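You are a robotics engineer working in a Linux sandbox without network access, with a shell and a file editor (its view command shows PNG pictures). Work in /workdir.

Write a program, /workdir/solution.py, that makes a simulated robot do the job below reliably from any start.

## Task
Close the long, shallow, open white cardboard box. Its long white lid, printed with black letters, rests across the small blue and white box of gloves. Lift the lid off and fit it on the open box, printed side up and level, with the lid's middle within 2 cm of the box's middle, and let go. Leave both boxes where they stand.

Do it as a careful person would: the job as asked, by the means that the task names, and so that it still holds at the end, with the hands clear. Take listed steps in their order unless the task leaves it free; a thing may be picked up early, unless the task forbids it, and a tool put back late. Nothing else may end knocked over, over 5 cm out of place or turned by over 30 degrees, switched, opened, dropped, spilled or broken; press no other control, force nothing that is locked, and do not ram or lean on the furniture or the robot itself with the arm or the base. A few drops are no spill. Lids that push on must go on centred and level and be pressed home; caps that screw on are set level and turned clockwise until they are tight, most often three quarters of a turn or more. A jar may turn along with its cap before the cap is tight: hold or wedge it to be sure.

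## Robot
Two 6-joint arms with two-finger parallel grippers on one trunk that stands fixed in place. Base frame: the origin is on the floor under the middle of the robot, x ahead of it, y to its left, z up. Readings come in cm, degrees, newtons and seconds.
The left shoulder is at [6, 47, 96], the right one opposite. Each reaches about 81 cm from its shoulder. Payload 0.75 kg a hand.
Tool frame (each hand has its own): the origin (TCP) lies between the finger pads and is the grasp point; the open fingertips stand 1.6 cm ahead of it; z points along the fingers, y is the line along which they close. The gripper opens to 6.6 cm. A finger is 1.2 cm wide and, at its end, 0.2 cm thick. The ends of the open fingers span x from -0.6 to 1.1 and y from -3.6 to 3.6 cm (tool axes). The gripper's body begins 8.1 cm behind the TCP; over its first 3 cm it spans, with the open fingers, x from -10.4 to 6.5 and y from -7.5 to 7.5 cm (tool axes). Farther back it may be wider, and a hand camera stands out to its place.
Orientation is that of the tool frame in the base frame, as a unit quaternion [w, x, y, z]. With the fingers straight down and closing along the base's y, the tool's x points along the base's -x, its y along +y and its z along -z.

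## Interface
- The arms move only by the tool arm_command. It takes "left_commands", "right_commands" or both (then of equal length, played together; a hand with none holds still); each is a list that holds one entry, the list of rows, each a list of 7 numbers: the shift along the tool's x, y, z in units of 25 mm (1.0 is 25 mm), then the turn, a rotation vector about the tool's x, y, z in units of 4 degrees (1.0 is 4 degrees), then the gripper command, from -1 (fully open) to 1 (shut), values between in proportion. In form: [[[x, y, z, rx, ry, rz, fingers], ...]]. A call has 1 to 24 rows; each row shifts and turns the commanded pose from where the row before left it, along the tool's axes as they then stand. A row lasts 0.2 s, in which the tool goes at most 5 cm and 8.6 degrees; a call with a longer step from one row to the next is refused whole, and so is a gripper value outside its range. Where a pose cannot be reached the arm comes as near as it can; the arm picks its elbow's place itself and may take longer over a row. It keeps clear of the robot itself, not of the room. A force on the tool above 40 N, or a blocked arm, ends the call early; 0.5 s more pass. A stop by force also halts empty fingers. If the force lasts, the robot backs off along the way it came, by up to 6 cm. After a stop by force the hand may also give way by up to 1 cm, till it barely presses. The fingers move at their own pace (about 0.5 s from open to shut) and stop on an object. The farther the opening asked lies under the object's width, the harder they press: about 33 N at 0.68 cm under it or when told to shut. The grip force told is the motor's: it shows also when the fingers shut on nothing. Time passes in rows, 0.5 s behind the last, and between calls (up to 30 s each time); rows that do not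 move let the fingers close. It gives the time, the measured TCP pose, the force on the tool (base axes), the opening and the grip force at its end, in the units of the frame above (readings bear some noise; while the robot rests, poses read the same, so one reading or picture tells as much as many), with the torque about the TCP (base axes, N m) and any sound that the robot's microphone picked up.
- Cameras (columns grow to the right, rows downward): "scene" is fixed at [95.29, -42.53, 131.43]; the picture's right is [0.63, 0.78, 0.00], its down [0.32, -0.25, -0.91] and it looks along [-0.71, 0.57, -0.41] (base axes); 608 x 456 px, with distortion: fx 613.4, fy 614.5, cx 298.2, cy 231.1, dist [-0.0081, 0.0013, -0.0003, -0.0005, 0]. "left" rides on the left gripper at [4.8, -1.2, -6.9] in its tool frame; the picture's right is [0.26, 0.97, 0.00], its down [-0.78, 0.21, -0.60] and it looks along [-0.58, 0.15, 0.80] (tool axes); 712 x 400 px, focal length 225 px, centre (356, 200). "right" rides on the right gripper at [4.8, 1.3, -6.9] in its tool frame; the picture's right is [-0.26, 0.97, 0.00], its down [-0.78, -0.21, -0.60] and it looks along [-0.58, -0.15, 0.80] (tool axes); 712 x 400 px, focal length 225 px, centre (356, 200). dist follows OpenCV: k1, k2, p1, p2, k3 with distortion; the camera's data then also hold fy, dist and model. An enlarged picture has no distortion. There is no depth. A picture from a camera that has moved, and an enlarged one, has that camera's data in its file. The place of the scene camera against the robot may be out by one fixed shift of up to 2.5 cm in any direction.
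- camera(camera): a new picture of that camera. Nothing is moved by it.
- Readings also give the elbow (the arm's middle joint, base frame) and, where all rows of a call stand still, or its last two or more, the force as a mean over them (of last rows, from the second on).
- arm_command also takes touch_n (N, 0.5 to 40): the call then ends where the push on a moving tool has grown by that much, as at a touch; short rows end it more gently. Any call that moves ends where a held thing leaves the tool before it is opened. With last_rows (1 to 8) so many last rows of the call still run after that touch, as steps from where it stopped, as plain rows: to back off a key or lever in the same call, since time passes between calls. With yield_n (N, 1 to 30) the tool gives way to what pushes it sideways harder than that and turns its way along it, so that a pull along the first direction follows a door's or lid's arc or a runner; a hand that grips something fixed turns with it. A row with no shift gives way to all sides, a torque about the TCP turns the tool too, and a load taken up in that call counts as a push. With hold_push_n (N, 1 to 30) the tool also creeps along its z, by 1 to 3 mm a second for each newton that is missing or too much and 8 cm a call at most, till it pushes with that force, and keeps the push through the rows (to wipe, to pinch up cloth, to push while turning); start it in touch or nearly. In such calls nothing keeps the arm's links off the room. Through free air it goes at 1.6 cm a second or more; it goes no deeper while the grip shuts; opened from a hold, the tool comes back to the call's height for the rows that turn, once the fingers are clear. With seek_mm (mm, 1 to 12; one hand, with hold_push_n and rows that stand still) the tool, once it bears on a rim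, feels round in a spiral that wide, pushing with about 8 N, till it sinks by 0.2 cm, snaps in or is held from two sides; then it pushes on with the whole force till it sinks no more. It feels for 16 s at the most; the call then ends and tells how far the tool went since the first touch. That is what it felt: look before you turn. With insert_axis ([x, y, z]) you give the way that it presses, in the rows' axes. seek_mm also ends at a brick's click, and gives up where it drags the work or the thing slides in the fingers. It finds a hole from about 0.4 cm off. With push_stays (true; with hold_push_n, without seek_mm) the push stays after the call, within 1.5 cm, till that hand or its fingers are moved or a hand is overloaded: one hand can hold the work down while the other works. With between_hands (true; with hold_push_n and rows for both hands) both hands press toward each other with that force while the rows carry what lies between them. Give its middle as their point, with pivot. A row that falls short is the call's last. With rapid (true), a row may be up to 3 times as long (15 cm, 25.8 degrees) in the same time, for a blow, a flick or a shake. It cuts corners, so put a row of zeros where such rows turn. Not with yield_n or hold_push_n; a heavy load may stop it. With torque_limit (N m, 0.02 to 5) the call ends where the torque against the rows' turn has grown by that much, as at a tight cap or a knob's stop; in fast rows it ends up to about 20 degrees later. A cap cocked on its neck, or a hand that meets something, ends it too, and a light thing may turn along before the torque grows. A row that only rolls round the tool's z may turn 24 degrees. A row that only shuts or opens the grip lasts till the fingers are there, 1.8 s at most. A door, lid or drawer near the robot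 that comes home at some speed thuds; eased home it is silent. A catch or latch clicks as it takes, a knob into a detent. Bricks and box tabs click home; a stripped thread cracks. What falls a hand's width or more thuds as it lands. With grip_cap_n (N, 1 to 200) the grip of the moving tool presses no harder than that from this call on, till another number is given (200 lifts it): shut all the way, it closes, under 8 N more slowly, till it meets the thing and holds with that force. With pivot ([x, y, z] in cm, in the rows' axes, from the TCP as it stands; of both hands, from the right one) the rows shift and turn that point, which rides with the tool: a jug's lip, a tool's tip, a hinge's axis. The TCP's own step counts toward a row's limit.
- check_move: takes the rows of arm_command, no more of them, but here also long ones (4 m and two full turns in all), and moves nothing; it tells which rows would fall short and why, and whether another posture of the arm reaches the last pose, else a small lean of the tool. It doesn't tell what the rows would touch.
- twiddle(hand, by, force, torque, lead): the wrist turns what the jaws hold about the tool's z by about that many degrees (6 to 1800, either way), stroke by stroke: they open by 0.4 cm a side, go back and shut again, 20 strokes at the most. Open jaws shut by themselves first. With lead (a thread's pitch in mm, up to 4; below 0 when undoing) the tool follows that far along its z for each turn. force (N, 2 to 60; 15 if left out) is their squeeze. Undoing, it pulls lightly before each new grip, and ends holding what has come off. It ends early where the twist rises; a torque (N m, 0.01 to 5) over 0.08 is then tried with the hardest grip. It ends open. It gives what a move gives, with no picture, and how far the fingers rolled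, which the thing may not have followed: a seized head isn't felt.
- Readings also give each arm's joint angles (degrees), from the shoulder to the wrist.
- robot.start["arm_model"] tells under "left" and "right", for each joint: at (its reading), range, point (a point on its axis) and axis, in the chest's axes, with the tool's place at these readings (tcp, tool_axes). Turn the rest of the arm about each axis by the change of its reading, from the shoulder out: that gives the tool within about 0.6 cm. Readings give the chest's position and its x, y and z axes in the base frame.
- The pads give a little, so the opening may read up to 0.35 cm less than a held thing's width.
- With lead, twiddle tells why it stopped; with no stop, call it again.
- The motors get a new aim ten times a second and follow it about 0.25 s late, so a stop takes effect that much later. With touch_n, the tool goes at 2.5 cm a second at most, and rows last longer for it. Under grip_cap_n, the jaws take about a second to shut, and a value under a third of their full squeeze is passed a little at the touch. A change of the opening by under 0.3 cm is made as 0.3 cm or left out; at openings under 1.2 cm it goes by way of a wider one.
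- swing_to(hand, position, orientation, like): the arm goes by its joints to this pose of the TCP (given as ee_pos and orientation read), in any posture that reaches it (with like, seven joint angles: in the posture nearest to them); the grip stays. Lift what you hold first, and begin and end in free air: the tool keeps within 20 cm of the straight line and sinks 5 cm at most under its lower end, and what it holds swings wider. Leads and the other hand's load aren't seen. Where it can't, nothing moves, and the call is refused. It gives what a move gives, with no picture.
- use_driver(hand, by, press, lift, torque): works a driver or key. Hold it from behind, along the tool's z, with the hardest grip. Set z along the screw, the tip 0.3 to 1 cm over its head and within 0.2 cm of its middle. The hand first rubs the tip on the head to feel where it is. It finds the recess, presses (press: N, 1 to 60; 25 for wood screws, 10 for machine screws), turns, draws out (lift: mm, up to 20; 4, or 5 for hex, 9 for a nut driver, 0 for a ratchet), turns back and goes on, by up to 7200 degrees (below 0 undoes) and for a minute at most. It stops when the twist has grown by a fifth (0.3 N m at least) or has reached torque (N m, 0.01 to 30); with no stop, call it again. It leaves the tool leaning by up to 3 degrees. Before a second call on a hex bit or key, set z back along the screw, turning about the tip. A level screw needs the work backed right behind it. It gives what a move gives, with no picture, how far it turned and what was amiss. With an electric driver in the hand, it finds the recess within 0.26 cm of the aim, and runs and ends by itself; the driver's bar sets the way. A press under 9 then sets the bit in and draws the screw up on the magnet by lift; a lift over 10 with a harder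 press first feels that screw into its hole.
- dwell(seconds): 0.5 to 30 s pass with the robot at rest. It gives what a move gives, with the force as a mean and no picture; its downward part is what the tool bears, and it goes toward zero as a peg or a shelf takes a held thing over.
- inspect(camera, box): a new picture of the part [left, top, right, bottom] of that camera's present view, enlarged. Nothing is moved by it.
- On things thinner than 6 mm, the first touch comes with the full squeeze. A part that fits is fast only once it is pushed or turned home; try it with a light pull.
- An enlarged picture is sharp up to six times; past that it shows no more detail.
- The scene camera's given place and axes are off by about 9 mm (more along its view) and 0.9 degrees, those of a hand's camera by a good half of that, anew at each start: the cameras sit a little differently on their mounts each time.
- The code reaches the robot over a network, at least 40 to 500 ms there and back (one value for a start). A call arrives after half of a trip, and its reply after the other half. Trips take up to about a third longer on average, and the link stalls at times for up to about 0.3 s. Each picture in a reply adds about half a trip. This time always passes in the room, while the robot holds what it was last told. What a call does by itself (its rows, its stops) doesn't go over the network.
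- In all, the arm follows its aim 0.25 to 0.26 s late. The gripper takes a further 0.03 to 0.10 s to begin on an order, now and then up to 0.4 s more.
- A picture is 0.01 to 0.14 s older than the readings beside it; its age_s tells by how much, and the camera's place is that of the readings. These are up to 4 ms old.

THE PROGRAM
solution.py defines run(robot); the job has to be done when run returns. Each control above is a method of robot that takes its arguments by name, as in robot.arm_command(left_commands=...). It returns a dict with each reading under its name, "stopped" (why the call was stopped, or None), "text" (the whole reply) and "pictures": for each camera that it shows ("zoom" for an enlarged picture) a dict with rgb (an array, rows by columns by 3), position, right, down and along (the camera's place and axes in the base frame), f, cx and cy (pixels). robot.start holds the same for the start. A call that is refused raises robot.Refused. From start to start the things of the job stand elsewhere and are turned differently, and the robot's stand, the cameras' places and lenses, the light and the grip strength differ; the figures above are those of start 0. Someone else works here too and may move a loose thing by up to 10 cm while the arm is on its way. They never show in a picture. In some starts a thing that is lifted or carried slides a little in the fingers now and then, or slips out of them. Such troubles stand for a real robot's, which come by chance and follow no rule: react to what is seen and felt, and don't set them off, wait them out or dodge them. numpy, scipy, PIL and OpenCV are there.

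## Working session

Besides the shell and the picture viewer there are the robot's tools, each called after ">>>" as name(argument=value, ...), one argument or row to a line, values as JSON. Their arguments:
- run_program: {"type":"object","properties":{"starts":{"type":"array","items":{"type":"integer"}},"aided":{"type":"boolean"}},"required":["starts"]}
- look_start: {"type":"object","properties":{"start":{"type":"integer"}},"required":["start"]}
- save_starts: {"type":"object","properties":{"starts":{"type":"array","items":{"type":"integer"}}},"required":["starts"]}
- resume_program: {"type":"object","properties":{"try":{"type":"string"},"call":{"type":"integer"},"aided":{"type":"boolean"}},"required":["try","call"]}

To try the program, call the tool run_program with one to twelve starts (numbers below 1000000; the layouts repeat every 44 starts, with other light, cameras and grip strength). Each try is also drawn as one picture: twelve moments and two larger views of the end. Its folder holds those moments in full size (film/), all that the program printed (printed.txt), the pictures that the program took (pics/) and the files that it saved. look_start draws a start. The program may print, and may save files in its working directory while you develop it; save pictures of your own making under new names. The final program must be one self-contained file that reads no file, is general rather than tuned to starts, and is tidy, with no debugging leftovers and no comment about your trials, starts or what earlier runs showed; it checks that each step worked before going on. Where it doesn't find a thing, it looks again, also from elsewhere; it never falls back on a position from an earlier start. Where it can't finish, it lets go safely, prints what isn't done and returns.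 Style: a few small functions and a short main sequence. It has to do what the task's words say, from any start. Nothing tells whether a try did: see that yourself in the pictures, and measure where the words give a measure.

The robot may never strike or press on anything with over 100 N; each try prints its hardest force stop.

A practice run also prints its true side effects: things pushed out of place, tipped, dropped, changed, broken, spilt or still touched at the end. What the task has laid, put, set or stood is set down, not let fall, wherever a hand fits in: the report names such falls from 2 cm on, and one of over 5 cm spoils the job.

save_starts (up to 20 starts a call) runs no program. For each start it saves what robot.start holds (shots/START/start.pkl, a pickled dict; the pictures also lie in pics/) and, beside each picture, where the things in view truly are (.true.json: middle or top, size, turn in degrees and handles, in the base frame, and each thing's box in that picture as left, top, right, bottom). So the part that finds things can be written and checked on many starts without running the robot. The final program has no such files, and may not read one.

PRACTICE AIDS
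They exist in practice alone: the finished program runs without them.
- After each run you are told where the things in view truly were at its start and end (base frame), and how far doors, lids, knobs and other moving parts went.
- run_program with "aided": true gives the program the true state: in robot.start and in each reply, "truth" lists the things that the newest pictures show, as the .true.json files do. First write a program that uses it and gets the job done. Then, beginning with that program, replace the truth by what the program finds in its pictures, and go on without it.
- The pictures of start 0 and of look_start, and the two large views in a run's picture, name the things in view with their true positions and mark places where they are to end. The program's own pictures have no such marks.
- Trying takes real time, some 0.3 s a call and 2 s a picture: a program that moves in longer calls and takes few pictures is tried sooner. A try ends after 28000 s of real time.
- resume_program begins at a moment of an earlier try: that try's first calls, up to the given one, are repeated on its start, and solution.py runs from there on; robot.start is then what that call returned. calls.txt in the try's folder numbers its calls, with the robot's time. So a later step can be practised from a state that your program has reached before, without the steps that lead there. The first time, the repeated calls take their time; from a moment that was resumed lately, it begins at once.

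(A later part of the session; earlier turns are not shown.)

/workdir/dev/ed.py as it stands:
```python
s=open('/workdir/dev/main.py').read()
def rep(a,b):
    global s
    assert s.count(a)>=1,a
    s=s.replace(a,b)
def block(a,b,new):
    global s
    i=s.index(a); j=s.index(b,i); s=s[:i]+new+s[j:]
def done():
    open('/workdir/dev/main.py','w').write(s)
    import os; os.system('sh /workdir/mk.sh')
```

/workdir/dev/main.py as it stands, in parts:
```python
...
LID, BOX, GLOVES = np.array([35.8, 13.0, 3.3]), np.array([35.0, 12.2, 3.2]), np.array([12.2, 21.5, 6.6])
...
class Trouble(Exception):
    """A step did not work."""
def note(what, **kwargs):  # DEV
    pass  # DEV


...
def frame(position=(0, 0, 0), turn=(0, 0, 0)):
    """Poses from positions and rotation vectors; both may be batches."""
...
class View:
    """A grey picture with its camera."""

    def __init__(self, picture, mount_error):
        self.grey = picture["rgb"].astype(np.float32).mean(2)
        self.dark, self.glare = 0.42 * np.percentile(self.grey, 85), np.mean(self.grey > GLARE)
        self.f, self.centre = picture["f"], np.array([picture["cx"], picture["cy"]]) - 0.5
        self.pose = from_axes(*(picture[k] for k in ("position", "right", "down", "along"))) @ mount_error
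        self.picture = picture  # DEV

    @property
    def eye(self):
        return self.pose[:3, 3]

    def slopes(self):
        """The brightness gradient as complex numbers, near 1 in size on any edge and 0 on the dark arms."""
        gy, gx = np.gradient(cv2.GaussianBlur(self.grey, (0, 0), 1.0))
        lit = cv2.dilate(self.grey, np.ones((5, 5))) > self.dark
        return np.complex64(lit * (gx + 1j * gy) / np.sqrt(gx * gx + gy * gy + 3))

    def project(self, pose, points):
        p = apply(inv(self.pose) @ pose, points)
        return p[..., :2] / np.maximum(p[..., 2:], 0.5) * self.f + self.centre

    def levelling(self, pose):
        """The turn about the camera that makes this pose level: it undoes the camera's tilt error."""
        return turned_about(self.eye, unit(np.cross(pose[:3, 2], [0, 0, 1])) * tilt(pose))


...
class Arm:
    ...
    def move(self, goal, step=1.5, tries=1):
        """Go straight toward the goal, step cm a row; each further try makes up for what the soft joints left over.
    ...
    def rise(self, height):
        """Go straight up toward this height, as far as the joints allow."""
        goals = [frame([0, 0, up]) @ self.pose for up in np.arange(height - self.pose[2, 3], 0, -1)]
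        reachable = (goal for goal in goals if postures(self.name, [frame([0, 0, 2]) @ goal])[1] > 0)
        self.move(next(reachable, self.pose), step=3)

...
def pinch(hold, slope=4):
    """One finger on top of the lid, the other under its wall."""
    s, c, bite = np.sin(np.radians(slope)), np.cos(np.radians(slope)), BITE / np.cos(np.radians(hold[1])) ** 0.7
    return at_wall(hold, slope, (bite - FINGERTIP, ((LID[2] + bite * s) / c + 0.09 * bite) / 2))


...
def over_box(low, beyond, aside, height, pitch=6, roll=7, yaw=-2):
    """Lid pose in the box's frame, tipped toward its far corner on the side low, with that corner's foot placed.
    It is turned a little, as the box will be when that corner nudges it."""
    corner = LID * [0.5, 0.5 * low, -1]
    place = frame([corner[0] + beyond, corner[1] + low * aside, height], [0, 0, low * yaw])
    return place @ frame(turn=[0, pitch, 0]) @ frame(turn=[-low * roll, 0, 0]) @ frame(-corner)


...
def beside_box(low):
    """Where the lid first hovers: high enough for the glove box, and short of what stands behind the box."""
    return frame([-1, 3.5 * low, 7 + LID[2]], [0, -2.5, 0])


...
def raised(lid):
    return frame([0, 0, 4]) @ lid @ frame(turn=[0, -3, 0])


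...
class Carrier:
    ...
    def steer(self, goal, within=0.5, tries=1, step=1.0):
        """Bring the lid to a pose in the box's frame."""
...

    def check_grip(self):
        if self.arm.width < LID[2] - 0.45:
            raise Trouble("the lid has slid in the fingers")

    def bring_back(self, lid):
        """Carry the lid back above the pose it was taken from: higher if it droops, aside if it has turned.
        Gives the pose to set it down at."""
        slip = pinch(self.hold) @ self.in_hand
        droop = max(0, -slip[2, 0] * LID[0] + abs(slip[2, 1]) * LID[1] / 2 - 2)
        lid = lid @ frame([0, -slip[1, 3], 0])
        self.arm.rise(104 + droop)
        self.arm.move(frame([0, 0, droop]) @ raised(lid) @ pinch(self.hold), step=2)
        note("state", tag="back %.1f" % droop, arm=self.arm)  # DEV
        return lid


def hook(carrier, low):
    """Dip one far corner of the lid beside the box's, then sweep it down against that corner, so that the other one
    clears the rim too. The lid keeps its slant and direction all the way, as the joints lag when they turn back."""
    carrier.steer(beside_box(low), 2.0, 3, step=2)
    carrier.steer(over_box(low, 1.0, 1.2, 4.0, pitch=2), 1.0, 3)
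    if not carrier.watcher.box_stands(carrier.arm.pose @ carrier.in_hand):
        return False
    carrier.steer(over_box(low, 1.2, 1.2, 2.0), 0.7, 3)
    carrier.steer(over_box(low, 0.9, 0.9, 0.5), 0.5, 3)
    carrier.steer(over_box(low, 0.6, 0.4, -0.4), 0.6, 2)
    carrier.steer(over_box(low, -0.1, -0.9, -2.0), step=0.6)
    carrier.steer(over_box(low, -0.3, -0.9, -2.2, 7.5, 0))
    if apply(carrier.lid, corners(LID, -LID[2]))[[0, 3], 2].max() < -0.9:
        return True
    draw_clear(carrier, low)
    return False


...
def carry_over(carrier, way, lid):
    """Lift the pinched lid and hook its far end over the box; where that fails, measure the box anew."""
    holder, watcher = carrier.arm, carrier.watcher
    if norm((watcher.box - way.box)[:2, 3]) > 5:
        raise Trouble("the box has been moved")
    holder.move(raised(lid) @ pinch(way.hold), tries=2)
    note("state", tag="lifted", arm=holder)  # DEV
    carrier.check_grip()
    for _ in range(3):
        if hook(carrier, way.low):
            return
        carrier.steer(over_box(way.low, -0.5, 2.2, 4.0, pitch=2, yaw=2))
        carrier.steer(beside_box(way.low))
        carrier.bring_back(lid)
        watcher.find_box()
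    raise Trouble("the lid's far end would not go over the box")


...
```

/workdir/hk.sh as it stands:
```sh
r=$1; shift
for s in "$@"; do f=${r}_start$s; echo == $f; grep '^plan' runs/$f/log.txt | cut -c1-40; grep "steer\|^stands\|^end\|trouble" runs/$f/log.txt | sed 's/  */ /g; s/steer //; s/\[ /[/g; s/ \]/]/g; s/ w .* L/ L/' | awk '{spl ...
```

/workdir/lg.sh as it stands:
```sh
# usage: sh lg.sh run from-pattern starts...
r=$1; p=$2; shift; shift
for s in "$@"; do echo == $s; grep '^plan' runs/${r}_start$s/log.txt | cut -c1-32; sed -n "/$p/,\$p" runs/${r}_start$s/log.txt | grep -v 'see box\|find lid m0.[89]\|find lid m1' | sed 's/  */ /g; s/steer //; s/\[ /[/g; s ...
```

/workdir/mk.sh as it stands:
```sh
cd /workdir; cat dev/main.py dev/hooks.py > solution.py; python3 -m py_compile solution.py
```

```bash
cd /workdir && grep -H "^back" runs/0[67]*/log.txt | sed 's/runs\///; s/\/log.txt//; s/  */ /g' | cut -c1-140; sh hk.sh 078 986; sh hk.sh 061 342
```

```text
061_start298:back 0.0 120.9 [ 31. -6.52 100.83] s3 w 3.26 32.9 L[48.9 -5.8 101.8] y2 t3 z[99.0 104.6] B[47.9 23.7] y16.0
061_start342:back 0.0 101.9 [ 31.33 -5.68 101.34] s3 w 3.1 30.4 L[48.8 -5.3 100.9] y0 t1 z[98.9 102.9] B[47.9 23.4] y14.0
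061_start79:back 5.9 111.5 [ 28.83 3.55 107.4 ] s4 w 2.62 27.8 L[40.9 -6.6 104.1] y-31 t14 z[98.1 110.1] B[35.4 19.3] y137.0
066_start471:back 0.0 105.6 [ 26.15 6.11 100.65] s7 w 3.29 29.2 L[44.1 6.5 102.0] y-1 t3 z[99.5 104.6] B[53.1 29.8] y178.0
073_start647:back 0.0 101.7 [ 26.02 7.37 100.97] s7 w 3.31 33.1 L[43.8 7.6 102.9] y0 t5 z[99.8 106.0] B[53.3 31.2] y-179.0
073_start647:back 0.0 137.4 [ 25.86 7.51 100.98] s7 w 3.34 33.0 L[43.7 7.6 103.3] y0 t6 z[99.7 106.9] B[52.4 30.9] y179.0
078_start898:back 2.9 128.8 [ 32.19 -22.74 105.26] s1 w 2.95 33.4 L[48.6 -20.1 103.0] y9 t9 z[98.9 107.2] B[45.8 14.7] y79.0
078_start898:back 8.3 181.7 [ 32.24 -22.82 110.14] s0 w 2.9 33.1 L[48.5 -19.8 106.5] y10 t12 z[101.0 112.0] B[46.0 13.9] y77.0
078_start898:back 9.2 231.8 [ 32.33 -22.73 111.42] s1 w 2.86 33.1 L[48.4 -19.5 107.2] y10 t14 z[101.2 113.3] B[46.5 13.2] y81.0
078_start898:back 9.2 237.3 [ 32.26 -22.82 111.47] s0 w 2.86 33.0 L[48.4 -19.9 107.3] y9 t14 z[101.2 113.3] B[46.5 13.2] y81.0
078_start986:back 2.4 110.5 [ 31.68 -20.5 105.67] s1 w 3.1 25.9 L[48.9 -20.1 105.0] y3 t4 z[102.9 107.2] B[46.6 13.8] y78.0
== 078_start986
plan right ((0, -45, -1), 0) [ 49.84 -20
stands match=0.62 in_view=0.55
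 far [0.33 -0.33 -0.14] near [0.57 -1.66 3.79] 2.1 6.3 7.2 gap 0.57 L[47.3 15.8 96.6] y82 t9 z[92.3 100.9] B[46.0 15.5] y80.0
 far [-0.34 0.37 -0.78] near [-0.18 -0.49 2.53] 1.4 5.3 8.0 gap 0.79 L[46.3 15.2 95.6] y81 t9 z[91.5 99.7] B[45.7 15.2] y81.0
 far [-0.23 0.33 -0.03] near [-0.11 -0.36 2.85] 1.1 4.6 0.9 gap 2.38 L[46.1 15.3 96.2] y81 t4 z[93.1 99.2] B[45.7 15.2] y81.0
 far [0.41 0.22 -0.71] near [0.62 0.09 3.11] 0.2 6.1 6.2 gap 1.02 L[46.2 16.0 95.9] y80 t8 z[91.8 100.1] B[45.7 15.2] y81.0
 far [0.44 0.23 -0.84] near [0.67 0.11 3.25] 0.2 6.5 7.1 gap 1.00 L[46.2 16.0 95.9] y80 t9 z[91.6 100.3] B[45.7 15.2] y81.0
 far [-0.8 -1.77 -0.85] near [-0.52 0.07 3.21] -3.0 6.5 7.3 gap 0.71 L[47.0 14.6 95.9] y77 t9 z[91.6 100.2] B[46.5 13.8] y78.0
stands match=0.6 in_view=0.55
 far [0.56 -0.93 0.02] near [0.86 -2.14 4.48] 2.0 7.2 7.6 gap 1.36 L[48.5 14.2 97.0] y79 t11 z[92.3 101.8] B[46.6 13.8] y78.0
 far [0.61 -0.19 -0.05] near [0.87 -1.66 3.98] 2.4 6.5 7.1 gap 0.56 L[47.9 14.4 96.7] y80 t10 z[92.3 101.2] B[46.6 13.8] y78.0
 far [-0.33 0.78 -1.28] near [-0.1 -0.43 2.58] 2.0 6.2 7.0 gap 0.13 L[46.6 13.6 95.5] y79 t9 z[91.2 99.8] B[46.2 13.5] y79.0
 far [-0.6 0.8 -2.15] near [-0.3 -0.34 2.39] 1.8 7.3 0.5 gap 0.19 L[46.3 13.5 94.9] y79 t7 z[91.0 98.9] B[46.2 13.2] y79.0
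end [0.43 0.35 1.8] ypr 1.3 5.2 0.1 L[46.3 14.0 93.3] y79 t5 z[90.1 96.6] B[46.2 13.0] y79.0
end [0.35 0.02 0.36] ypr 1.7 0.1 0.0 L[46.6 14.0 91.9] y79 t0 z[90.2 93.5] B[46.5 13.9] y79.0
== 061_start342
plan left ((0, -15, -1), 0) [48.67 -4.93
stands match=0.51 in_view=0.22
 far [-0.33 -0.16 -0.81] near [-0.16 -0.71 2.63] 0.9 5.5 7.1 gap 1.13 L[48.9 23.4 95.7] y17 t9 z[91.6 99.7] B[48.6 24.0] y17.0
 far [-0.38 -0.17 -0.15] near [-0.27 -0.29 2.65] 0.2 4.5 0.6 gap 2.42 L[48.7 23.7 96.0] y17 t4 z[92.9 99.1] B[48.5 24.0] y17.0
 far [0.38 -0.4 -0.77] near [0.62 0.09 3.3] -0.8 6.5 5.7 gap 0.61 L[49.5 23.8 95.9] y16 t9 z[91.6 100.3] B[48.9 24.2] y16.0
 far [0.4 -0.4 -0.84] near [0.64 0.01 3.3] -0.7 6.6 6.3 gap 0.60 L[49.5 23.8 95.9] y16 t10 z[91.5 100.4] B[48.9 24.2] y16.0
 far [-0.87 -1.48 -0.97] near [-0.62 -0.06 2.99] -2.3 6.3 8.7 gap 1.06 L[48.5 22.8 95.7] y14 t11 z[91.2 100.3] B[48.0 23.5] y14.0
stands match=0.86 in_view=0.3
 far [-0.2 1.03 -1.24] near [0.01 -0.18 2.41] 1.9 5.9 7.7 gap 0.27 L[47.9 23.6 95.4] y16 t10 z[91.1 99.7] B[47.6 23.9] y16.0
 far [-0.54 0.77 -1.97] near [-0.23 -0.46 2.57] 2.0 7.3 -1.1 gap 0.36 L[47.7 23.6 95.1] y16 t7 z[91.2 98.9] B[47.4 23.6] y16.0
end [-0.3 0.33 1.9] ypr 1.7 5.1 -1.0 L[47.4 23.6 93.4] y16 t5 z[90.2 96.6] B[47.0 23.5] y16.0
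end [0.49 0.25 0.4] ypr 1.9 0.1 -0.2 L[48.3 23.8 91.9] y16 t0 z[90.2 93.5] B[48.2 23.7] y16.0
```

```bash
cd /workdir && sh lg.sh 078 "^opened" 898 | tail -42; sh lg.sh 078 "^opened" 942 986 | grep -v "^tilt"
```

```text
opened -0.0 376.4 [40.59 -2.19 99.32] s0 w 6.58 0.2 L[46.2 13.5 94.4] y82 t8 z[90.1 98.7] B[46.2 12.8] y82.0
tilt 376.4 [40.59 -2.19 99.32] s0 w 6.58 0.2 L[46.2 13.5 94.4] y82 t8 z[90.1 98.7] B[46.2 12.8] y82.0
tilt 381.3 [41.6 -2.06 99.04] s22 w 6.58 0.1 L[46.2 13.6 94.5] y82 t9 z[90.1 99.0] B[46.1 12.8] y82.0
tilt 384.6 [41.72 -2.46 98.79] s32 w 6.58 0.3 L[46.2 13.9 94.4] y82 t9 z[90.1 98.8] B[46.1 12.9] y82.0
tilt 388.1 [42.16 -3.18 98.41] s45 w 6.58 0.1 L[46.3 14.0 93.3] y82 t5 z[90.1 96.6] B[46.1 12.9] y82.0
tilt 391.1 [41.99 -5.08 98.71] s45 w 6.58 0.1 L[46.3 14.0 93.3] y82 t5 z[90.1 96.6] B[46.1 12.9] y82.0
end [1. 0.3 1.85] ypr 1.1 5.2 0.3 L[46.3 14.0 93.3] y82 t5 z[90.1 96.6] B[46.1 12.9] y82.0
squarest hold=(0, -33.75, -1) margin=13.842083516142354
111 near m0.32 v0.00 off [0.83 -0.17 -0.11] ypr -2.3 -0.5 -1.1
before 406.3 [42.87 -1.9 95.29] s36 w 6.58 0.1 L[46.5 15.0 93.3] y82 t5 z[90.1 96.6] B[46.3 13.8] y82.0
touch 407.8 [42.84 -1.91 94.98] s36 w 6.6 0.1 L[46.5 15.0 93.3] y82 t5 z[90.1 96.5] B[46.3 13.8] y82.0
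closed 414.0 [42.89 -1.88 95.03] s36 w 6.34 5.9 L[46.5 15.0 93.3] y82 t5 z[90.1 96.5] B[46.3 13.9] y82.0
rock 422.7 [42.53 -2.41 94.95] s28 w 6.34 6.6 L[46.2 14.4 93.3] y82 t5 z[90.1 96.5] B[46.1 13.5] y82.0
away 431.4 [39.9 -4.76 98.03] s28 w 6.6 0.0 L[45.7 13.9 93.4] y81 t5 z[90.1 96.6] B[45.7 13.0] y82.0
end [0.75 0.81 1.86] ypr 0.8 5.1 0.3 L[45.7 13.9 93.4] y81 t5 z[90.1 96.6] B[45.7 13.0] y82.0
squarest hold=(0, -33.75, -1) margin=10.566113079573135
trouble text=the right hand did not get where it was sent
end [0.75 0.81 1.87] ypr 0.8 5.1 0.3 L[45.7 13.9 93.4] y81 t5 z[90.1 96.6] B[45.7 13.0] y82.0
squarest hold=(0, -33.75, -1) margin=13.885425343705858
115 near m0.42 v0.00 off [0.64 -0.47 -0.02] ypr 0.7 -2.4 1.2
before 455.2 [42.64 -1.33 95.03] s37 w 6.6 0.0 L[46.0 15.3 93.4] y82 t5 z[90.1 96.6] B[46.0 14.5] y82.0
touch 456.8 [42.6 -1.26 94.98] s36 w 6.6 0.1 L[46.0 15.3 93.3] y81 t5 z[90.1 96.5] B[46.0 14.5] y82.0
closed 462.9 [42.56 -1.23 94.97] s36 w 6.45 4.9 L[46.0 15.3 93.3] y81 t5 z[90.1 96.5] B[45.9 14.5] y82.0
rock 471.6 [42.14 -1.67 94.9] s28 w 6.34 6.7 L[45.7 14.9 93.3] y82 t5 z[90.1 96.5] B[45.7 14.3] y82.0
away 480.2 [39.4 -4.18 97.49] s29 w 6.58 0.1 L[45.3 14.2 93.4] y81 t5 z[90.2 96.6] B[45.3 13.7] y81.0
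end [1.03 1.34 1.87] ypr 0.2 5.1 0.3 L[45.3 14.2 93.4] y81 t5 z[90.2 96.6] B[45.3 13.7] y81.0
squarest hold=(0, -33.75, -1) margin=11.29307612580844
trouble text=the right hand did not get where it was sent
end [1.03 1.33 1.88] ypr 0.2 5.1 0.3 L[45.3 14.2 93.4] y81 t5 z[90.2 96.6] B[45.3 13.7] y81.0
squarest hold=(0, -45, -1) margin=9.822004766796038
120 find lid m0.75 sat0.00 [45.84 14.89 95.78] ypr 79.6 3.5 -0.7 off [0.49 -0.19 0.67]
120 near m0.39 v0.00 off [1.37 0.1 0.08] ypr 0.7 0.9 -1.7
before 513.6 [41.84 -0.01 95.56] s30 w 6.58 0.2 L[45.6 15.9 93.4] y81 t5 z[90.2 96.6] B[45.6 15.3] y81.0
touch 515.1 [41.79 0.02 95.2] s30 w 6.6 1.1 L[45.7 15.9 93.3] y81 t5 z[90.2 96.5] B[45.7 15.3] y81.0
closed 521.3 [41.82 0.02 95.21] s30 w 6.47 5.7 L[45.7 15.9 93.3] y81 t5 z[90.1 96.5] B[45.7 15.4] y81.0
rock 530.2 [41.43 -0.58 94.88] s25 w 6.49 6.5 L[45.4 15.4 93.3] y81 t5 z[90.2 96.5] B[45.5 15.1] y81.0
away 538.8 [38.26 -2.17 97.55] s24 w 6.6 0.1 L[44.9 15.2 93.4] y80 t5 z[90.2 96.6] B[45.0 14.9] y80.0
end [1.91 1.83 1.89] ypr -0.5 5.0 0.4 L[44.9 15.2 93.4] y80 t5 z[90.2 96.6] B[45.0 14.9] y80.0
squarest hold=(0, -22.5, -1) margin=13.338444780407478
123 near m0.73 v0.00 off [0.5 0.5 0.27] ypr 1.6 -0.9 0.5
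trouble text=the right hand did not get where it was sent
end [1.91 1.84 1.9] ypr -0.5 5.1 0.4 L[44.9 15.2 93.4] y80 t5 z[90.2 96.6] B[45.0 14.9] y80.0
== 942
plan right ((0, -45, -1), 0) [ 4
opened -0.2 98.7 [42.85 -0.88 99.72] s6 w 6.59 0.1 L[45.5 15.5 94.6] y81 t9 z[90.2 99.1] B[45.5 15.1] y82.0
end [0.22 0.62 1.76] ypr 1.8 4.8 0.1 L[45.4 15.7 93.4] y81 t5 z[90.2 96.6] B[45.4 15.1] y81.0
squarest hold=(0, -22.5, -1) margin=12.39295731491697
32 near m0.39 v0.00 off [0.77 0.33 -0.35] ypr -2.8 1.4 -1.6
before 128.4 [41.79 -0.31 95.31] s40 w 6.59 0.0 L[45.5 16.1 93.4] y81 t5 z[90.2 96.6] B[45.4 15.5] y81.0
touch 130.1 [41.88 -0.58 94.65] s40 w 6.59 0.1 L[45.5 16.1 93.3] y81 t5 z[90.1 96.5] B[45.4 15.4] y81.0
closed 136.2 [41.95 -0.55 94.81] s40 w 6.1 5.3 L[45.5 15.9 93.3] y81 t5 z[90.1 96.5] B[45.4 15.4] y81.0
rock 144.9 [41.85 -1.28 93.77] s35 w 4.44 0.1 L[45.6 15.6 91.9] y81 t0 z[90.2 93.5] B[45.5 15.5] y81.0
away 152.5 [40.33 -2.84 98.4] s32 w 6.59 0.0 L[45.6 15.6 91.9] y81 t0 z[90.2 93.5] B[45.5 15.5] y81.0
end [0.02 0.41 0.31] ypr 1.7 -0.1 0.1 L[45.6 15.6 91.9] y81 t0 z[90.2 93.5] B[45.5 15.5] y81.0
== 986
plan right ((0, -45, -1), 0) [ 4
opened -0.3 145.6 [42.8 -2.58 99.73] s1 w 6.59 0.3 L[46.3 13.5 94.6] y79 t9 z[90.1 99.0] B[46.2 13.0] y79.0
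end [0.43 0.35 1.8] ypr 1.3 5.2 0.1 L[46.3 14.0 93.3] y79 t5 z[90.1 96.6] B[46.2 13.0] y79.0
squarest hold=(0, -22.5, -1) margin=12.931530153652092
51 near m0.28 v0.00 off [1.03 -0.9 -0.68] ypr -2.1 -3.8 -1.1
before 175.8 [41.97 -1.78 94.98] s41 w 6.59 0.1 L[46.5 14.8 93.3] y79 t5 z[90.1 96.6] B[46.4 13.8] y79.0
touch 177.2 [41.86 -1.8 94.69] s40 w 6.59 0.4 L[46.5 14.8 93.3] y79 t5 z[90.1 96.5] B[46.4 13.8] y79.0
closed 183.3 [41.94 -1.82 94.71] s40 w 6.35 6.6 L[46.5 14.7 93.3] y79 t5 z[90.1 96.5] B[46.4 13.8] y79.0
rock 192.4 [41.91 -2.6 94.22] s35 w 4.24 0.0 L[46.6 14.0 91.9] y79 t0 z[90.2 93.5] B[46.5 13.9] y79.0
away 199.9 [39.81 -5.3 97.13] s35 w 6.59 0.0 L[46.6 14.0 91.9] y79 t0 z[90.2 93.5] B[46.5 13.9] y79.0
end [0.35 0.02 0.36] ypr 1.7 0.1 0.0 L[46.6 14.0 91.9] y79 t0 z[90.2 93.5] B[46.5 13.9] y79.0
```

```bash
cd /workdir && cp dev/main.py dev/main_073_copy.py && python3 - <<'P'
exec(open('/workdir/dev/ed.py').read())
rep("""    carrier.steer(over_box(low, -0.1, -0.9, -2.0), step=0.6)
""","""    carrier.steer(over_box(low, 0.2, -0.7, -1.1), 0.5, 2, step=0.6)
    carrier.steer(over_box(low, -0.1, -0.9, -2.0), step=0.6)
""")
rep("""    def check_grip(self):
        if self.arm.width < LID[2] - 0.45:
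            raise Trouble("the lid has slid in the fingers")
""","""    @property
    def slip(self):
        return pinch(self.hold) @ self.in_hand

    @property
    def droop(self):
        \"\"\"How much lower than in a firm pinch the lid's far end hangs, beyond the usual 2 cm.\"\"\"
        return max(0, -self.slip[2, 0] * LID[0] + abs(self.slip[2, 1]) * LID[1] / 2 - 2)

    def check_grip(self, droop=np.inf):
        if self.arm.width < LID[2] - 0.45 or self.droop > droop:
            raise Trouble("the lid has slid in the fingers")
""")
rep("""        slip = pinch(self.hold) @ self.in_hand
        droop = max(0, -slip[2, 0] * LID[0] + abs(slip[2, 1]) * LID[1] / 2 - 2)
        lid = lid @ frame([0, -slip[1, 3], 0])
        self.arm.rise(104 + droop)
        self.arm.move(frame([0, 0, droop]) @ raised(lid) @ pinch(self.hold), step=2)
        note("state", tag="back %.1f" % droop, arm=self.arm)  # DEV
""","""        lid = lid @ frame([0, -self.slip[1, 3], 0])
        self.arm.rise(104 + self.droop)
        self.arm.move(frame([0, 0, self.droop]) @ raised(lid) @ pinch(self.hold), step=2)
        note("state", tag="back %.1f" % self.droop, arm=self.arm)  # DEV
""")
rep("""        carrier.steer(beside_box(way.low))
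        carrier.bring_back(lid)
""","""        carrier.steer(beside_box(way.low))
        carrier.check_grip(droop=2)
        carrier.bring_back(lid)
""")
done()
P
sed -n '/^class Carrier/,/^def let_down/p' dev/main.py
```

```text
class Carrier:
    """The hand that holds the lid, steered by what the watcher sees."""

    def __init__(self, arm, hold, watcher):
        self.arm, self.hold, self.watcher = arm, hold, watcher
        self.in_hand = inv(pinch(hold))

    @property
    def lid(self):
        """The lid's pose in the box's frame."""
        return inv(self.watcher.box) @ self.arm.pose @ self.in_hand

    def steer(self, goal, within=0.5, tries=1, step=1.0):
        """Bring the lid to a pose in the box's frame."""
        arm, grasp = self.arm, pinch(self.hold)
        for _ in range(tries):
            arm.move(arm.displaced(self.watcher.box @ self.lid @ grasp, self.watcher.box @ goal @ grasp), step)
            seen = self.watcher.search(arm.pose @ self.in_hand)
            if seen is None:
                raise Trouble("the lid is not where the hand should have it")
            self.in_hand = inv(arm.pose) @ seen
            note("steer", carrier=self, goal=goal)  # DEV
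            self.check_grip()
            if gap(self.lid, goal) < within:
                break

    @property
    def slip(self):
        return pinch(self.hold) @ self.in_hand

    @property
    def droop(self):
        """How much lower than in a firm pinch the lid's far end hangs, beyond the usual 2 cm."""
        return max(0, -self.slip[2, 0] * LID[0] + abs(self.slip[2, 1]) * LID[1] / 2 - 2)

    def check_grip(self, droop=np.inf):
        if self.arm.width < LID[2] - 0.45 or self.droop > droop:
            raise Trouble("the lid has slid in the fingers")

    def bring_back(self, lid):
        """Carry the lid back above the pose it was taken from: higher if it droops, aside if it has turned.
        Gives the pose to set it down at."""
        lid = lid @ frame([0, -self.slip[1, 3], 0])
        self.arm.rise(104 + self.droop)
        self.arm.move(frame([0, 0, self.droop]) @ raised(lid) @ pinch(self.hold), step=2)
        note("state", tag="back %.1f" % self.droop, arm=self.arm)  # DEV
        return lid


def hook(carrier, low):
    """Dip one far corner of the lid beside the box's, then sweep it down against that corner, so that the other one
    clears the rim too. The lid keeps its slant and direction all the way, as the joints lag when they turn back."""
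    carrier.steer(beside_box(low), 2.0, 3, step=2)
    carrier.steer(over_box(low, 1.0, 1.2, 4.0, pitch=2), 1.0, 3)
    if not carrier.watcher.box_stands(carrier.arm.pose @ carrier.in_hand):
        return False
    carrier.steer(over_box(low, 1.2, 1.2, 2.0), 0.7, 3)
    carrier.steer(over_box(low, 0.9, 0.9, 0.5), 0.5, 3)
    carrier.steer(over_box(low, 0.6, 0.4, -0.4), 0.6, 2)
    carrier.steer(over_box(low, 0.2, -0.7, -1.1), 0.5, 2, step=0.6)
    carrier.steer(over_box(low, -0.1, -0.9, -2.0), step=0.6)
    carrier.steer(over_box(low, -0.3, -0.9, -2.2, 7.5, 0))
    if apply(carrier.lid, corners(LID, -LID[2]))[[0, 3], 2].max() < -0.9:
        return True
    draw_clear(carrier, low)
    return False


def draw_clear(carrier, low):
    """With the lid's dipped corner, draw the box's far end a little away from whatever stands in the other's way."""
    carrier.steer(over_box(low, 0.2, 0.6, -1.2, yaw=1), 0.6, 2)
    carrier.steer(over_box(low, -1.4, 2.2, -1.2, yaw=3.5), step=0.6)


def let_down(carrier):
```

>>> run_program(
  starts=[898,986,647,342,298,471],
  aided=true,
)

```text
start 898: the program ran to its end; ended at 189 s after 121 calls; force stops 0; side effects: none; picture: runs/079_start898/film.png
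truly, at the start (base frame, cm): chart paper box lid middle [49.0, -20.8, 98.2], turned 0.0 degrees; chart paper box middle [46.0, 15.5, 91.6], turned 80.0 degrees; box of nitrile gloves middle [49.0, -20.8, 93.3], turned -90.0 degrees; centrifuge speed knob middle [53.1, -51.0, 93.2], turned to 0.0 degrees (shut 0.0, open 270.0)
truly, at the end (base frame, cm): chart paper box lid middle [48.5, 16.9, 91.9], turned 88.0 degrees; chart paper box middle [48.4, 16.8, 91.6], turned 88.0 degrees; box of nitrile gloves middle [49.0, -20.8, 93.3], turned -90.0 degrees; warming bath return hose middle [62.3, 43.0, 128.3]; steel bath lid middle [51.5, 56.0, 120.7], turned -90.0 degrees
truly, parts that move: centrifuge speed knob turns from 0 (shut) to 270 (open) degrees: 0 at the start, 0 to 0 on the way, 0 at the end; centrifuge lid turns from 0 (shut) to 100 (open) degrees: -0 at the start, -0 to -0 on the way, -0 at the end

start 986: the program ran to its end; ended at 154 s after 102 calls; force stops 0; side effects: none; picture: runs/079_start986/film.png
truly, at the start (base frame, cm): chart paper box lid middle [49.0, -20.8, 98.2], turned 0.0 degrees; chart paper box middle [46.0, 15.5, 91.6], turned 80.0 degrees; centrifuge speed knob middle [53.1, -51.0, 93.2], turned to 0.0 degrees (shut 0.0, open 270.0); box of nitrile gloves middle [49.0, -20.8, 93.3], turned -90.0 degrees; centrifuge lid middle [67.9, -48.0, 107.6], turned to -0.0 degrees (shut 0.0, open 100.0)
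truly, at the end (base frame, cm): chart paper box lid middle [46.0, 15.6, 91.9], turned 81.0 degrees; chart paper box middle [46.0, 15.5, 91.6], turned 81.0 degrees; box of nitrile gloves middle [49.0, -20.8, 93.3], turned -90.0 degrees; warming bath return hose middle [62.3, 43.0, 128.3]; steel bath lid middle [51.5, 56.0, 120.7], turned -90.0 degrees
truly, parts that move: centrifuge speed knob turns from 0 (shut) to 270 (open) degrees: 0 at the start, 0 to 0 on the way, 0 at the end; centrifuge lid turns from 0 (shut) to 100 (open) degrees: -0 at the start, -0 to -0 on the way, -0 at the end; centrifuge power button slides from 0 (shut) to 2 (open) mm: -0 at the start, -0 to -0 on the way, -0 at the end

start 647: the program ran to its end; ended at 147 s after 110 calls; force stops 0; side effects: none; picture: runs/079_start647/film.png
truly, at the start (base frame, cm): chart paper box lid middle [44.0, 6.5, 98.2], turned 0.0 degrees; chart paper box middle [54.4, 31.3, 91.6], turned -178.0 degrees; centrifuge speed knob middle [48.1, -46.0, 93.2], turned to 0.0 degrees (shut 0.0, open 270.0); centrifuge power button middle [48.7, -51.4, 92.6], slid to -0.0 (shut 0.0, open 0.2); warming bath return hose middle [57.3, 48.0, 128.3]; steel bath lid middle [46.5, 61.0, 120.7], turned -90.0 degrees; centrifuge lid middle [62.9, -43.0, 107.6], turned to -0.0 degrees (shut 0.0, open 100.0); box of nitrile gloves middle [44.0, 6.5, 93.3], turned -90.0 degrees; centrifuge middle [63.2, -43.0, 98.0], turned -90.0 degrees
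truly, at the end (base frame, cm): chart paper box lid middle [54.5, 31.6, 91.9], turned 4.0 degrees; chart paper box middle [54.4, 31.7, 91.6], turned -176.0 degrees; box of nitrile gloves middle [44.0, 6.5, 93.3], turned -90.0 degrees; warming bath return hose middle [57.3, 48.0, 128.3]; steel bath lid middle [46.5, 61.0, 120.7], turned -90.0 degrees
truly, parts that move: centrifuge speed knob turns from 0 (shut) to 270 (open) degrees: 0 at the start, 0 to 0 on the way, 0 at the end; centrifuge power button slides from 0 (shut) to 2 (open) mm: -0 at the start, -0 to -0 on the way, -0 at the end; centrifuge lid turns from 0 (shut) to 100 (open) degrees: -0 at the start, -0 to -0 on the way, -0 at the end

start 342: the program ran to its end; ended at 204 s after 141 calls; force stops 0; side effects: none; picture: runs/079_start342/film.png
truly, at the start (base frame, cm): chart paper box lid middle [49.0, -4.9, 98.2], turned 0.0 degrees; chart paper box middle [48.8, 24.0, 91.6], turned 17.0 degrees; centrifuge power button middle [53.7, -56.4, 92.6], slid to -0.0 (shut 0.0, open 0.2); centrifuge speed knob middle [53.1, -51.0, 93.2], turned to 0.0 degrees (shut 0.0, open 270.0); steel bath lid middle [51.5, 56.0, 120.7], turned -90.0 degrees; centrifuge lid middle [67.9, -48.0, 107.6], turned to -0.0 degrees (shut 0.0, open 100.0); warming bath return hose middle [62.3, 43.0, 128.3]; box of nitrile gloves middle [49.0, -4.9, 93.3], turned -90.0 degrees; centrifuge middle [68.2, -48.0, 98.0], turned -90.0 degrees
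truly, at the end (base frame, cm): chart paper box lid middle [48.3, 23.7, 91.9], turned 16.0 degrees; chart paper box middle [48.2, 23.7, 91.6], turned 16.0 degrees; box of nitrile gloves middle [49.0, -4.9, 93.3], turned -90.0 degrees
truly, parts that move: centrifuge power button slides from 0 (shut) to 2 (open) mm: -0 at the start, -0 to -0 on the way, -0 at the end; centrifuge speed knob turns from 0 (shut) to 270 (open) degrees: 0 at the start, 0 to 0 on the way, 0 at the end; centrifuge lid turns from 0 (shut) to 100 (open) degrees: -0 at the start, -0 to -0 on the way, -0 at the end

start 298: the program ran to its end; ended at 222 s after 232 calls; force stops 0; side effects: none; picture: runs/079_start298/film.png
truly, at the start (base frame, cm): chart paper box lid middle [49.0, -4.9, 98.2], turned 0.0 degrees; chart paper box middle [48.8, 24.0, 91.6], turned 16.0 degrees; centrifuge power button middle [53.7, -56.4, 92.6], slid to -0.0 (shut 0.0, open 0.2); centrifuge speed knob middle [53.0, -51.0, 93.2], turned to 0.0 degrees (shut 0.0, open 270.0); box of nitrile gloves middle [49.0, -4.9, 93.3], turned -90.0 degrees; centrifuge lid middle [67.9, -48.0, 107.6], turned to -0.0 degrees (shut 0.0, open 100.0); centrifuge middle [68.2, -48.0, 98.0], turned -90.0 degrees
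truly, at the end (base frame, cm): chart paper box lid middle [47.9, 23.4, 91.9], turned 16.0 degrees; chart paper box middle [47.9, 23.4, 91.6], turned 16.0 degrees; box of nitrile gloves middle [49.0, -4.9, 93.3], turned -90.0 degrees
truly, parts that move: centrifuge power button slides from 0 (shut) to 2 (open) mm: -0 at the start, -0 to -0 on the way, -0 at the end; centrifuge speed knob turns from 0 (shut) to 270 (open) degrees: 0 at the start, 0 to 0 on the way, 0 at the end; centrifuge lid turns from 0 (shut) to 100 (open) degrees: -0 at the start, -0 to -0 on the way, -0 at the end

start 471: the program ran to its end; ended at 139 s after 97 calls; force stops 0; side effects: none; picture: runs/079_start471/film.png
truly, at the start (base frame, cm): chart paper box lid middle [44.0, 6.5, 98.2], turned 0.0 degrees; chart paper box middle [54.4, 31.3, 91.6], turned -178.0 degrees; box of nitrile gloves middle [44.0, 6.5, 93.3], turned -90.0 degrees; warming bath return hose middle [57.3, 48.0, 128.3]; steel bath lid middle [46.5, 61.0, 120.7], turned -90.0 degrees
truly, at the end (base frame, cm): chart paper box lid middle [54.4, 32.1, 91.9], turned 3.0 degrees; chart paper box middle [54.3, 32.0, 91.6], turned -177.0 degrees; box of nitrile gloves middle [44.0, 6.5, 93.3], turned -90.0 degrees; steel bath lid middle [46.5, 61.0, 120.7], turned -90.0 degrees; warming bath return hose middle [57.3, 48.0, 128.3]
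truly, parts that move: centrifuge lid turns from 0 (shut) to 100 (open) degrees: -0 at the start, -0 to -0 on the way, -0 at the end; centrifuge speed knob turns from 0 (shut) to 270 (open) degrees: 0 at the start, 0 to 0 on the way, 0 at the end
```

```bash
cd /workdir && sh hk.sh 079 898 986 647 342 298 471; sh lg.sh 079 "^opened" 898 | grep -v ^tilt
```

```text
== 079_start898
plan right ((0, -45, -1), 0) [ 49.56 -20
stands match=0.63 in_view=0.55
 far [0.28 -0.78 -0.32] near [0.53 -1.89 3.74] 1.8 6.5 6.8 gap 0.81 L[47.6 15.8 96.6] y81 t10 z[92.1 101.1] B[46.0 15.5] y80.0
 far [-0.12 0.51 -1.29] near [0.16 -0.54 3.05] 1.7 7.0 7.1 gap 1.02 L[46.2 15.6 95.7] y81 t10 z[91.1 100.3] B[45.8 15.5] y80.0
 far [-0.15 0.4 -1.] near [0.1 -0.64 3.11] 1.7 6.6 7.1 gap 0.78 L[46.3 15.6 95.9] y81 t10 z[91.4 100.4] B[45.8 15.4] y80.0
 far [-0.37 0.53 -1.38] near [-0.14 -0.56 2.46] 1.8 6.2 7.3 gap 0.42 L[46.2 15.4 95.3] y81 t10 z[91.0 99.7] B[45.8 15.2] y80.0
 far [-0.32 1.1 -0.92] near [-0.08 -0.2 2.96] 2.1 6.2 0.1 gap 1.32 L[45.5 15.5 95.8] y82 t6 z[92.2 99.5] B[45.5 15.2] y81.0
end [0.83 0.33 1.77] ypr 1.9 4.9 -0.0 L[45.8 16.2 93.3] y81 t5 z[90.1 96.6] B[45.5 15.1] y81.0
end [1.8 -2.23 0.27] ypr 8.7 -0.0 -0.2 L[48.5 16.9 91.9] y88 t0 z[90.2 93.5] B[48.4 16.8] y88.0
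== 079_start986
plan right ((0, -45, -1), 0) [ 49.85 -20
stands match=0.72 in_view=0.55
 far [-0.04 0.68 -1.08] near [0.22 -0.49 3.07] 1.9 6.7 7.1 gap 0.80 L[46.2 15.6 95.7] y82 t10 z[91.3 100.2] B[45.7 15.4] y81.0
 far [-0.15 0.42 -0.96] near [0.1 -0.64 3.11] 1.7 6.5 7.2 gap 0.74 L[46.4 15.5 95.8] y81 t9 z[91.4 100.2] B[45.8 15.3] y80.0
 far [-0.42 0.56 -1.47] near [-0.2 -0.53 2.34] 1.8 6.1 7.6 gap 0.50 L[46.2 15.2 95.2] y82 t9 z[90.8 99.5] B[45.8 15.1] y81.0
 far [-0.65 0.63 -2.03] near [-0.35 -0.52 2.44] 1.8 7.2 0.2 gap 0.36 L[45.9 15.1 94.9] y82 t7 z[91.1 98.8] B[45.8 14.8] y81.0
end [0. 0.1 1.91] ypr 1.3 5.2 0.4 L[45.9 15.2 93.4] y81 t5 z[90.2 96.6] B[45.8 14.6] y81.0
end [0.3 0.1 0.43] ypr 1.4 0.2 0.3 L[46.0 15.6 91.9] y81 t0 z[90.2 93.5] B[46.0 15.5] y81.0
== 079_start647
plan left ((0, 15, 1), 0) [45.09  7.44 9
stands match=0.69 in_view=0.51
 far [0.45 -0.99 0.09] near [0.68 -1.98 4.04] 1.6 6.3 6.6 gap 0.62 L[55.1 29.7 96.7] y4 t9 z[92.5 101.0] B[54.4 31.3] y-178.0
 far [0.21 0.6 -0.14] near [0.42 -0.62 3.51] 2.0 5.9 7.2 gap 0.25 L[54.7 31.2 96.4] y4 t10 z[92.2 100.6] B[54.4 31.6] y-177.0
 far [-0.24 0.67 -1.17] near [-0.03 -0.31 2.6] 1.6 6.0 6.7 gap 0.19 L[54.3 31.4 95.4] y4 t9 z[91.2 99.6] B[54.1 31.7] y-177.0
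 far [-0.54 0.84 -2.38] near [-0.2 -0.31 2.45] 1.8 7.8 0.9 gap 0.31 L[54.1 31.7 94.7] y4 t7 z[90.7 98.7] B[53.9 31.8] y-176.0
end [0.14 0.29 2.01] ypr 1.5 5.7 -0.8 L[54.3 31.7 93.4] y3 t5 z[90.2 96.6] B[53.8 31.7] y-176.0
end [0.19 0.23 0.49] ypr 1.7 0.7 -0.8 L[54.5 31.6 91.9] y4 t0 z[90.2 93.5] B[54.4 31.7] y-176.0
== 079_start342
plan left ((0, -15, -1), 0) [48.69 -4.92
stands match=0.7 in_view=0.25
 far [0.02 -0.32 -0.75] near [0.24 -0.51 3.19] 0.3 6.3 7.1 gap 1.11 L[49.2 23.5 95.9] y17 t10 z[91.6 100.3] B[48.8 24.0] y16.0
 far [-0.1 -0.3 -0.65] near [0.16 -0.73 3.57] 0.7 6.8 6.2 gap 1.00 L[49.2 23.4 96.1] y17 t9 z[91.7 100.5] B[48.8 24.0] y17.0
 far [-0.25 -0.25 -0.84] near [-0.08 -0.49 2.55] 0.4 5.4 7.9 gap 1.27 L[48.9 23.4 95.6] y17 t10 z[91.4 99.8] B[48.6 24.1] y16.0
 far [-0.33 -0.27 -0.11] near [-0.21 -0.53 2.83] 0.4 4.7 0.4 gap 2.47 L[48.7 23.6 96.1] y17 t5 z[92.9 99.3] B[48.5 24.0] y16.0
 far [0.29 -0.43 -0.73] near [0.51 0.11 3.24] -0.9 6.4 5.6 gap 0.58 L[49.4 23.8 96.0] y16 t9 z[91.7 100.3] B[48.7 24.1] y16.0
 far [-0.9 -1.49 -0.85] near [-0.63 0.02 3.23] -2.4 6.5 6.6 gap 0.96 L[48.5 22.9 95.9] y14 t10 z[91.4 100.4] B[47.9 23.2] y15.0
stands match=0.82 in_view=0.28
 far [0.01 0.42 -0.61] near [0.23 -0.58 3.21] 1.6 6.1 7.8 gap 0.49 L[48.2 23.0 96.0] y16 t10 z[91.7 100.4] B[47.8 23.4] y15.0
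 far [-0.21 0.84 -0.81] near [-0.02 -0.39 2.64] 2.0 5.5 6.9 gap 0.42 L[47.9 23.2 95.7] y17 t9 z[91.6 99.7] B[47.7 23.6] y16.0
 far [-0.46 0.98 -1.97] near [-0.17 -0.25 2.45] 2.0 7.1 -0.8 gap 0.35 L[47.7 23.5 95.0] y17 t7 z[91.2 98.8] B[47.4 23.5] y16.0
end [-0.12 0.4 1.94] ypr 1.9 5.4 -1.2 L[47.5 23.5 93.4] y17 t5 z[90.2 96.6] B[47.2 23.4] y16.0
end [0.55 0.35 0.41] ypr 1.8 0.3 -0.4 L[48.3 23.7 91.9] y16 t0 z[90.2 93.5] B[48.2 23.7] y16.0
== 079_start298
plan left ((0, -30, -1), 0) [48.33 -5.21
stands match=0.74 in_view=0.42
 far [0.05 -0.29 -0.72] near [0.28 -0.61 3.31] 0.5 6.5 7.1 gap 1.06 L[49.3 23.5 96.1] y17 t10 z[91.7 100.5] B[48.8 24.0] y16.0
 far [-0.12 -0.24 -0.67] near [0.13 -0.7 3.53] 0.7 6.7 6.3 gap 0.96 L[49.1 23.4 96.2] y17 t9 z[91.8 100.6] B[48.7 24.0] y16.0
 far [-0.28 -0.18 -0.77] near [-0.1 -0.47 2.77] 0.5 5.7 7.2 gap 1.15 L[48.9 23.5 95.8] y17 t9 z[91.6 99.9] B[48.6 24.1] y16.0
 far [-0.35 -0.2 -0.21] near [-0.25 -0.44 2.47] 0.4 4.3 1.8 gap 2.52 L[48.7 23.6 95.9] y17 t5 z[92.8 99.1] B[48.5 24.0] y16.0
 far [0.3 -0.38 -0.82] near [0.52 0.04 3.12] -0.7 6.3 6.6 gap 0.54 L[49.4 23.8 95.9] y16 t9 z[91.6 100.3] B[48.6 24.1] y16.0
 far [-0.95 -1.56 -0.78] near [-0.69 -0.05 3.26] -2.4 6.5 7.0 gap 0.82 L[48.4 22.9 96.0] y14 t9 z[91.6 100.4] B[47.8 23.1] y14.0
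stands match=0.81 in_view=0.35
 far [-0.03 0.18 -0.14] near [0.15 -0.74 3.34] 1.5 5.6 7.3 gap 0.54 L[48.0 22.7 96.4] y16 t9 z[92.2 100.5] B[47.7 23.1] y15.0
 far [-0.03 0.42 -0.31] near [0.16 -0.6 3.29] 1.7 5.8 7.3 gap 0.28 L[48.0 22.9 96.3] y16 t9 z[92.1 100.5] B[47.7 23.3] y15.0
 far [-0.35 0.64 -1.47] near [-0.11 -0.46 2.48] 1.8 6.3 6.9 gap 0.35 L[47.7 23.0 95.3] y16 t9 z[90.9 99.6] B[47.4 23.3] y15.0
 far [-0.56 0.91 -2.06] near [-0.24 -0.36 2.52] 2.1 7.4 0.3 gap 0.18 L[47.4 23.3 95.0] y16 t7 z[91.1 99.0] B[47.1 23.3] y16.0
end [0.19 0.38 1.84] ypr 1.7 5.1 0.0 L[47.6 23.5 93.4] y16 t5 z[90.2 96.6] B[47.1 23.3] y16.0
end [0.34 0.28 0.27] ypr 1.6 -0.2 0.2 L[47.9 23.4 91.9] y16 t0 z[90.2 93.5] B[47.9 23.4] y16.0
== 079_start471
plan left ((0, 0, 1), 0) [46.31  7.4  99
stands match=0.75 in_view=0.52
 far [0.12 0.64 -0.65] near [0.35 -0.5 3.27] 1.8 6.3 7.1 gap 0.36 L[54.8 31.2 96.1] y4 t9 z[91.8 100.5] B[54.4 31.6] y-177.0
 far [-0.24 0.95 -1.17] near [-0.01 -0.33 2.66] 2.1 6.1 6.9 gap 0.15 L[54.4 31.4 95.6] y4 t9 z[91.3 99.9] B[54.2 31.7] y-176.0
 far [-0.44 1.14 -2.28] near [-0.11 -0.09 2.38] 2.0 7.5 0.3 gap 0.28 L[54.3 31.8 94.9] y4 t7 z[91.0 98.9] B[54.0 31.9] y-176.0
end [-1.11 0.87 1.87] ypr 0.9 5.2 -0.7 L[53.1 32.1 93.4] y3 t5 z[90.2 96.6] B[52.7 32.1] y-177.0
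end [0.07 0.77 0.3] ypr 0.7 0.0 0.0 L[54.4 32.1 91.9] y3 t0 z[90.2 93.5] B[54.3 32.0] y-177.0
== 898
plan right ((0, -45, -1), 0) [ 4
opened -1.0 120.4 [43.33 0.07 100.55] s-4 w 6.6 0.0 L[45.7 15.9 94.9] y81 t10 z[90.1 99.8] B[45.6 15.2] y81.0
end [0.83 0.33 1.77] ypr 1.9 4.9 -0.0 L[45.8 16.2 93.3] y81 t5 z[90.1 96.6] B[45.5 15.1] y81.0
squarest hold=(0, -22.5, -1) margin=13.637285465839085
42 near m0.45 v0.00 off [-0.11 -0.85 0.01] ypr 2.2 -1.4 2.6
before 154.0 [42.21 0.06 95.09] s41 w 6.6 0.1 L[45.9 16.3 93.4] y82 t5 z[90.2 96.6] B[45.7 15.8] y82.0
touch 155.6 [42.3 0.08 94.68] s41 w 6.6 0.0 L[45.9 16.3 93.4] y82 t5 z[90.2 96.5] B[45.8 15.8] y82.0
closed 162.2 [42.42 0.09 94.69] s40 w 6.36 7.0 L[46.0 16.3 93.4] y82 t5 z[90.2 96.5] B[45.8 15.9] y82.0
rock 171.0 [42. -0.17 94.5] s33 w 6.31 5.7 L[46.0 15.9 93.4] y82 t5 z[90.2 96.5] B[45.8 15.7] y82.0
away 180.0 [40.52 -1.96 98.27] s31 w 6.56 0.1 L[48.5 16.9 91.9] y88 t0 z[90.2 93.5] B[48.4 16.8] y88.0
43 find lid m0.54 sat0.04 [46.11 16.72 96.01] ypr 90.3 0.1 -1.9 off [-0.43 -2.33 -0.05]
44 find lid m0.69 sat0.00 [47.11 16.58 95.64] ypr 90.6 -0.3 5.6 off [-0.42 -3.22 -0.56]
end [1.8 -2.23 0.27] ypr 8.7 -0.0 -0.2 L[48.5 16.9 91.9] y88 t0 z[90.2 93.5] B[48.4 16.8] y88.0
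```

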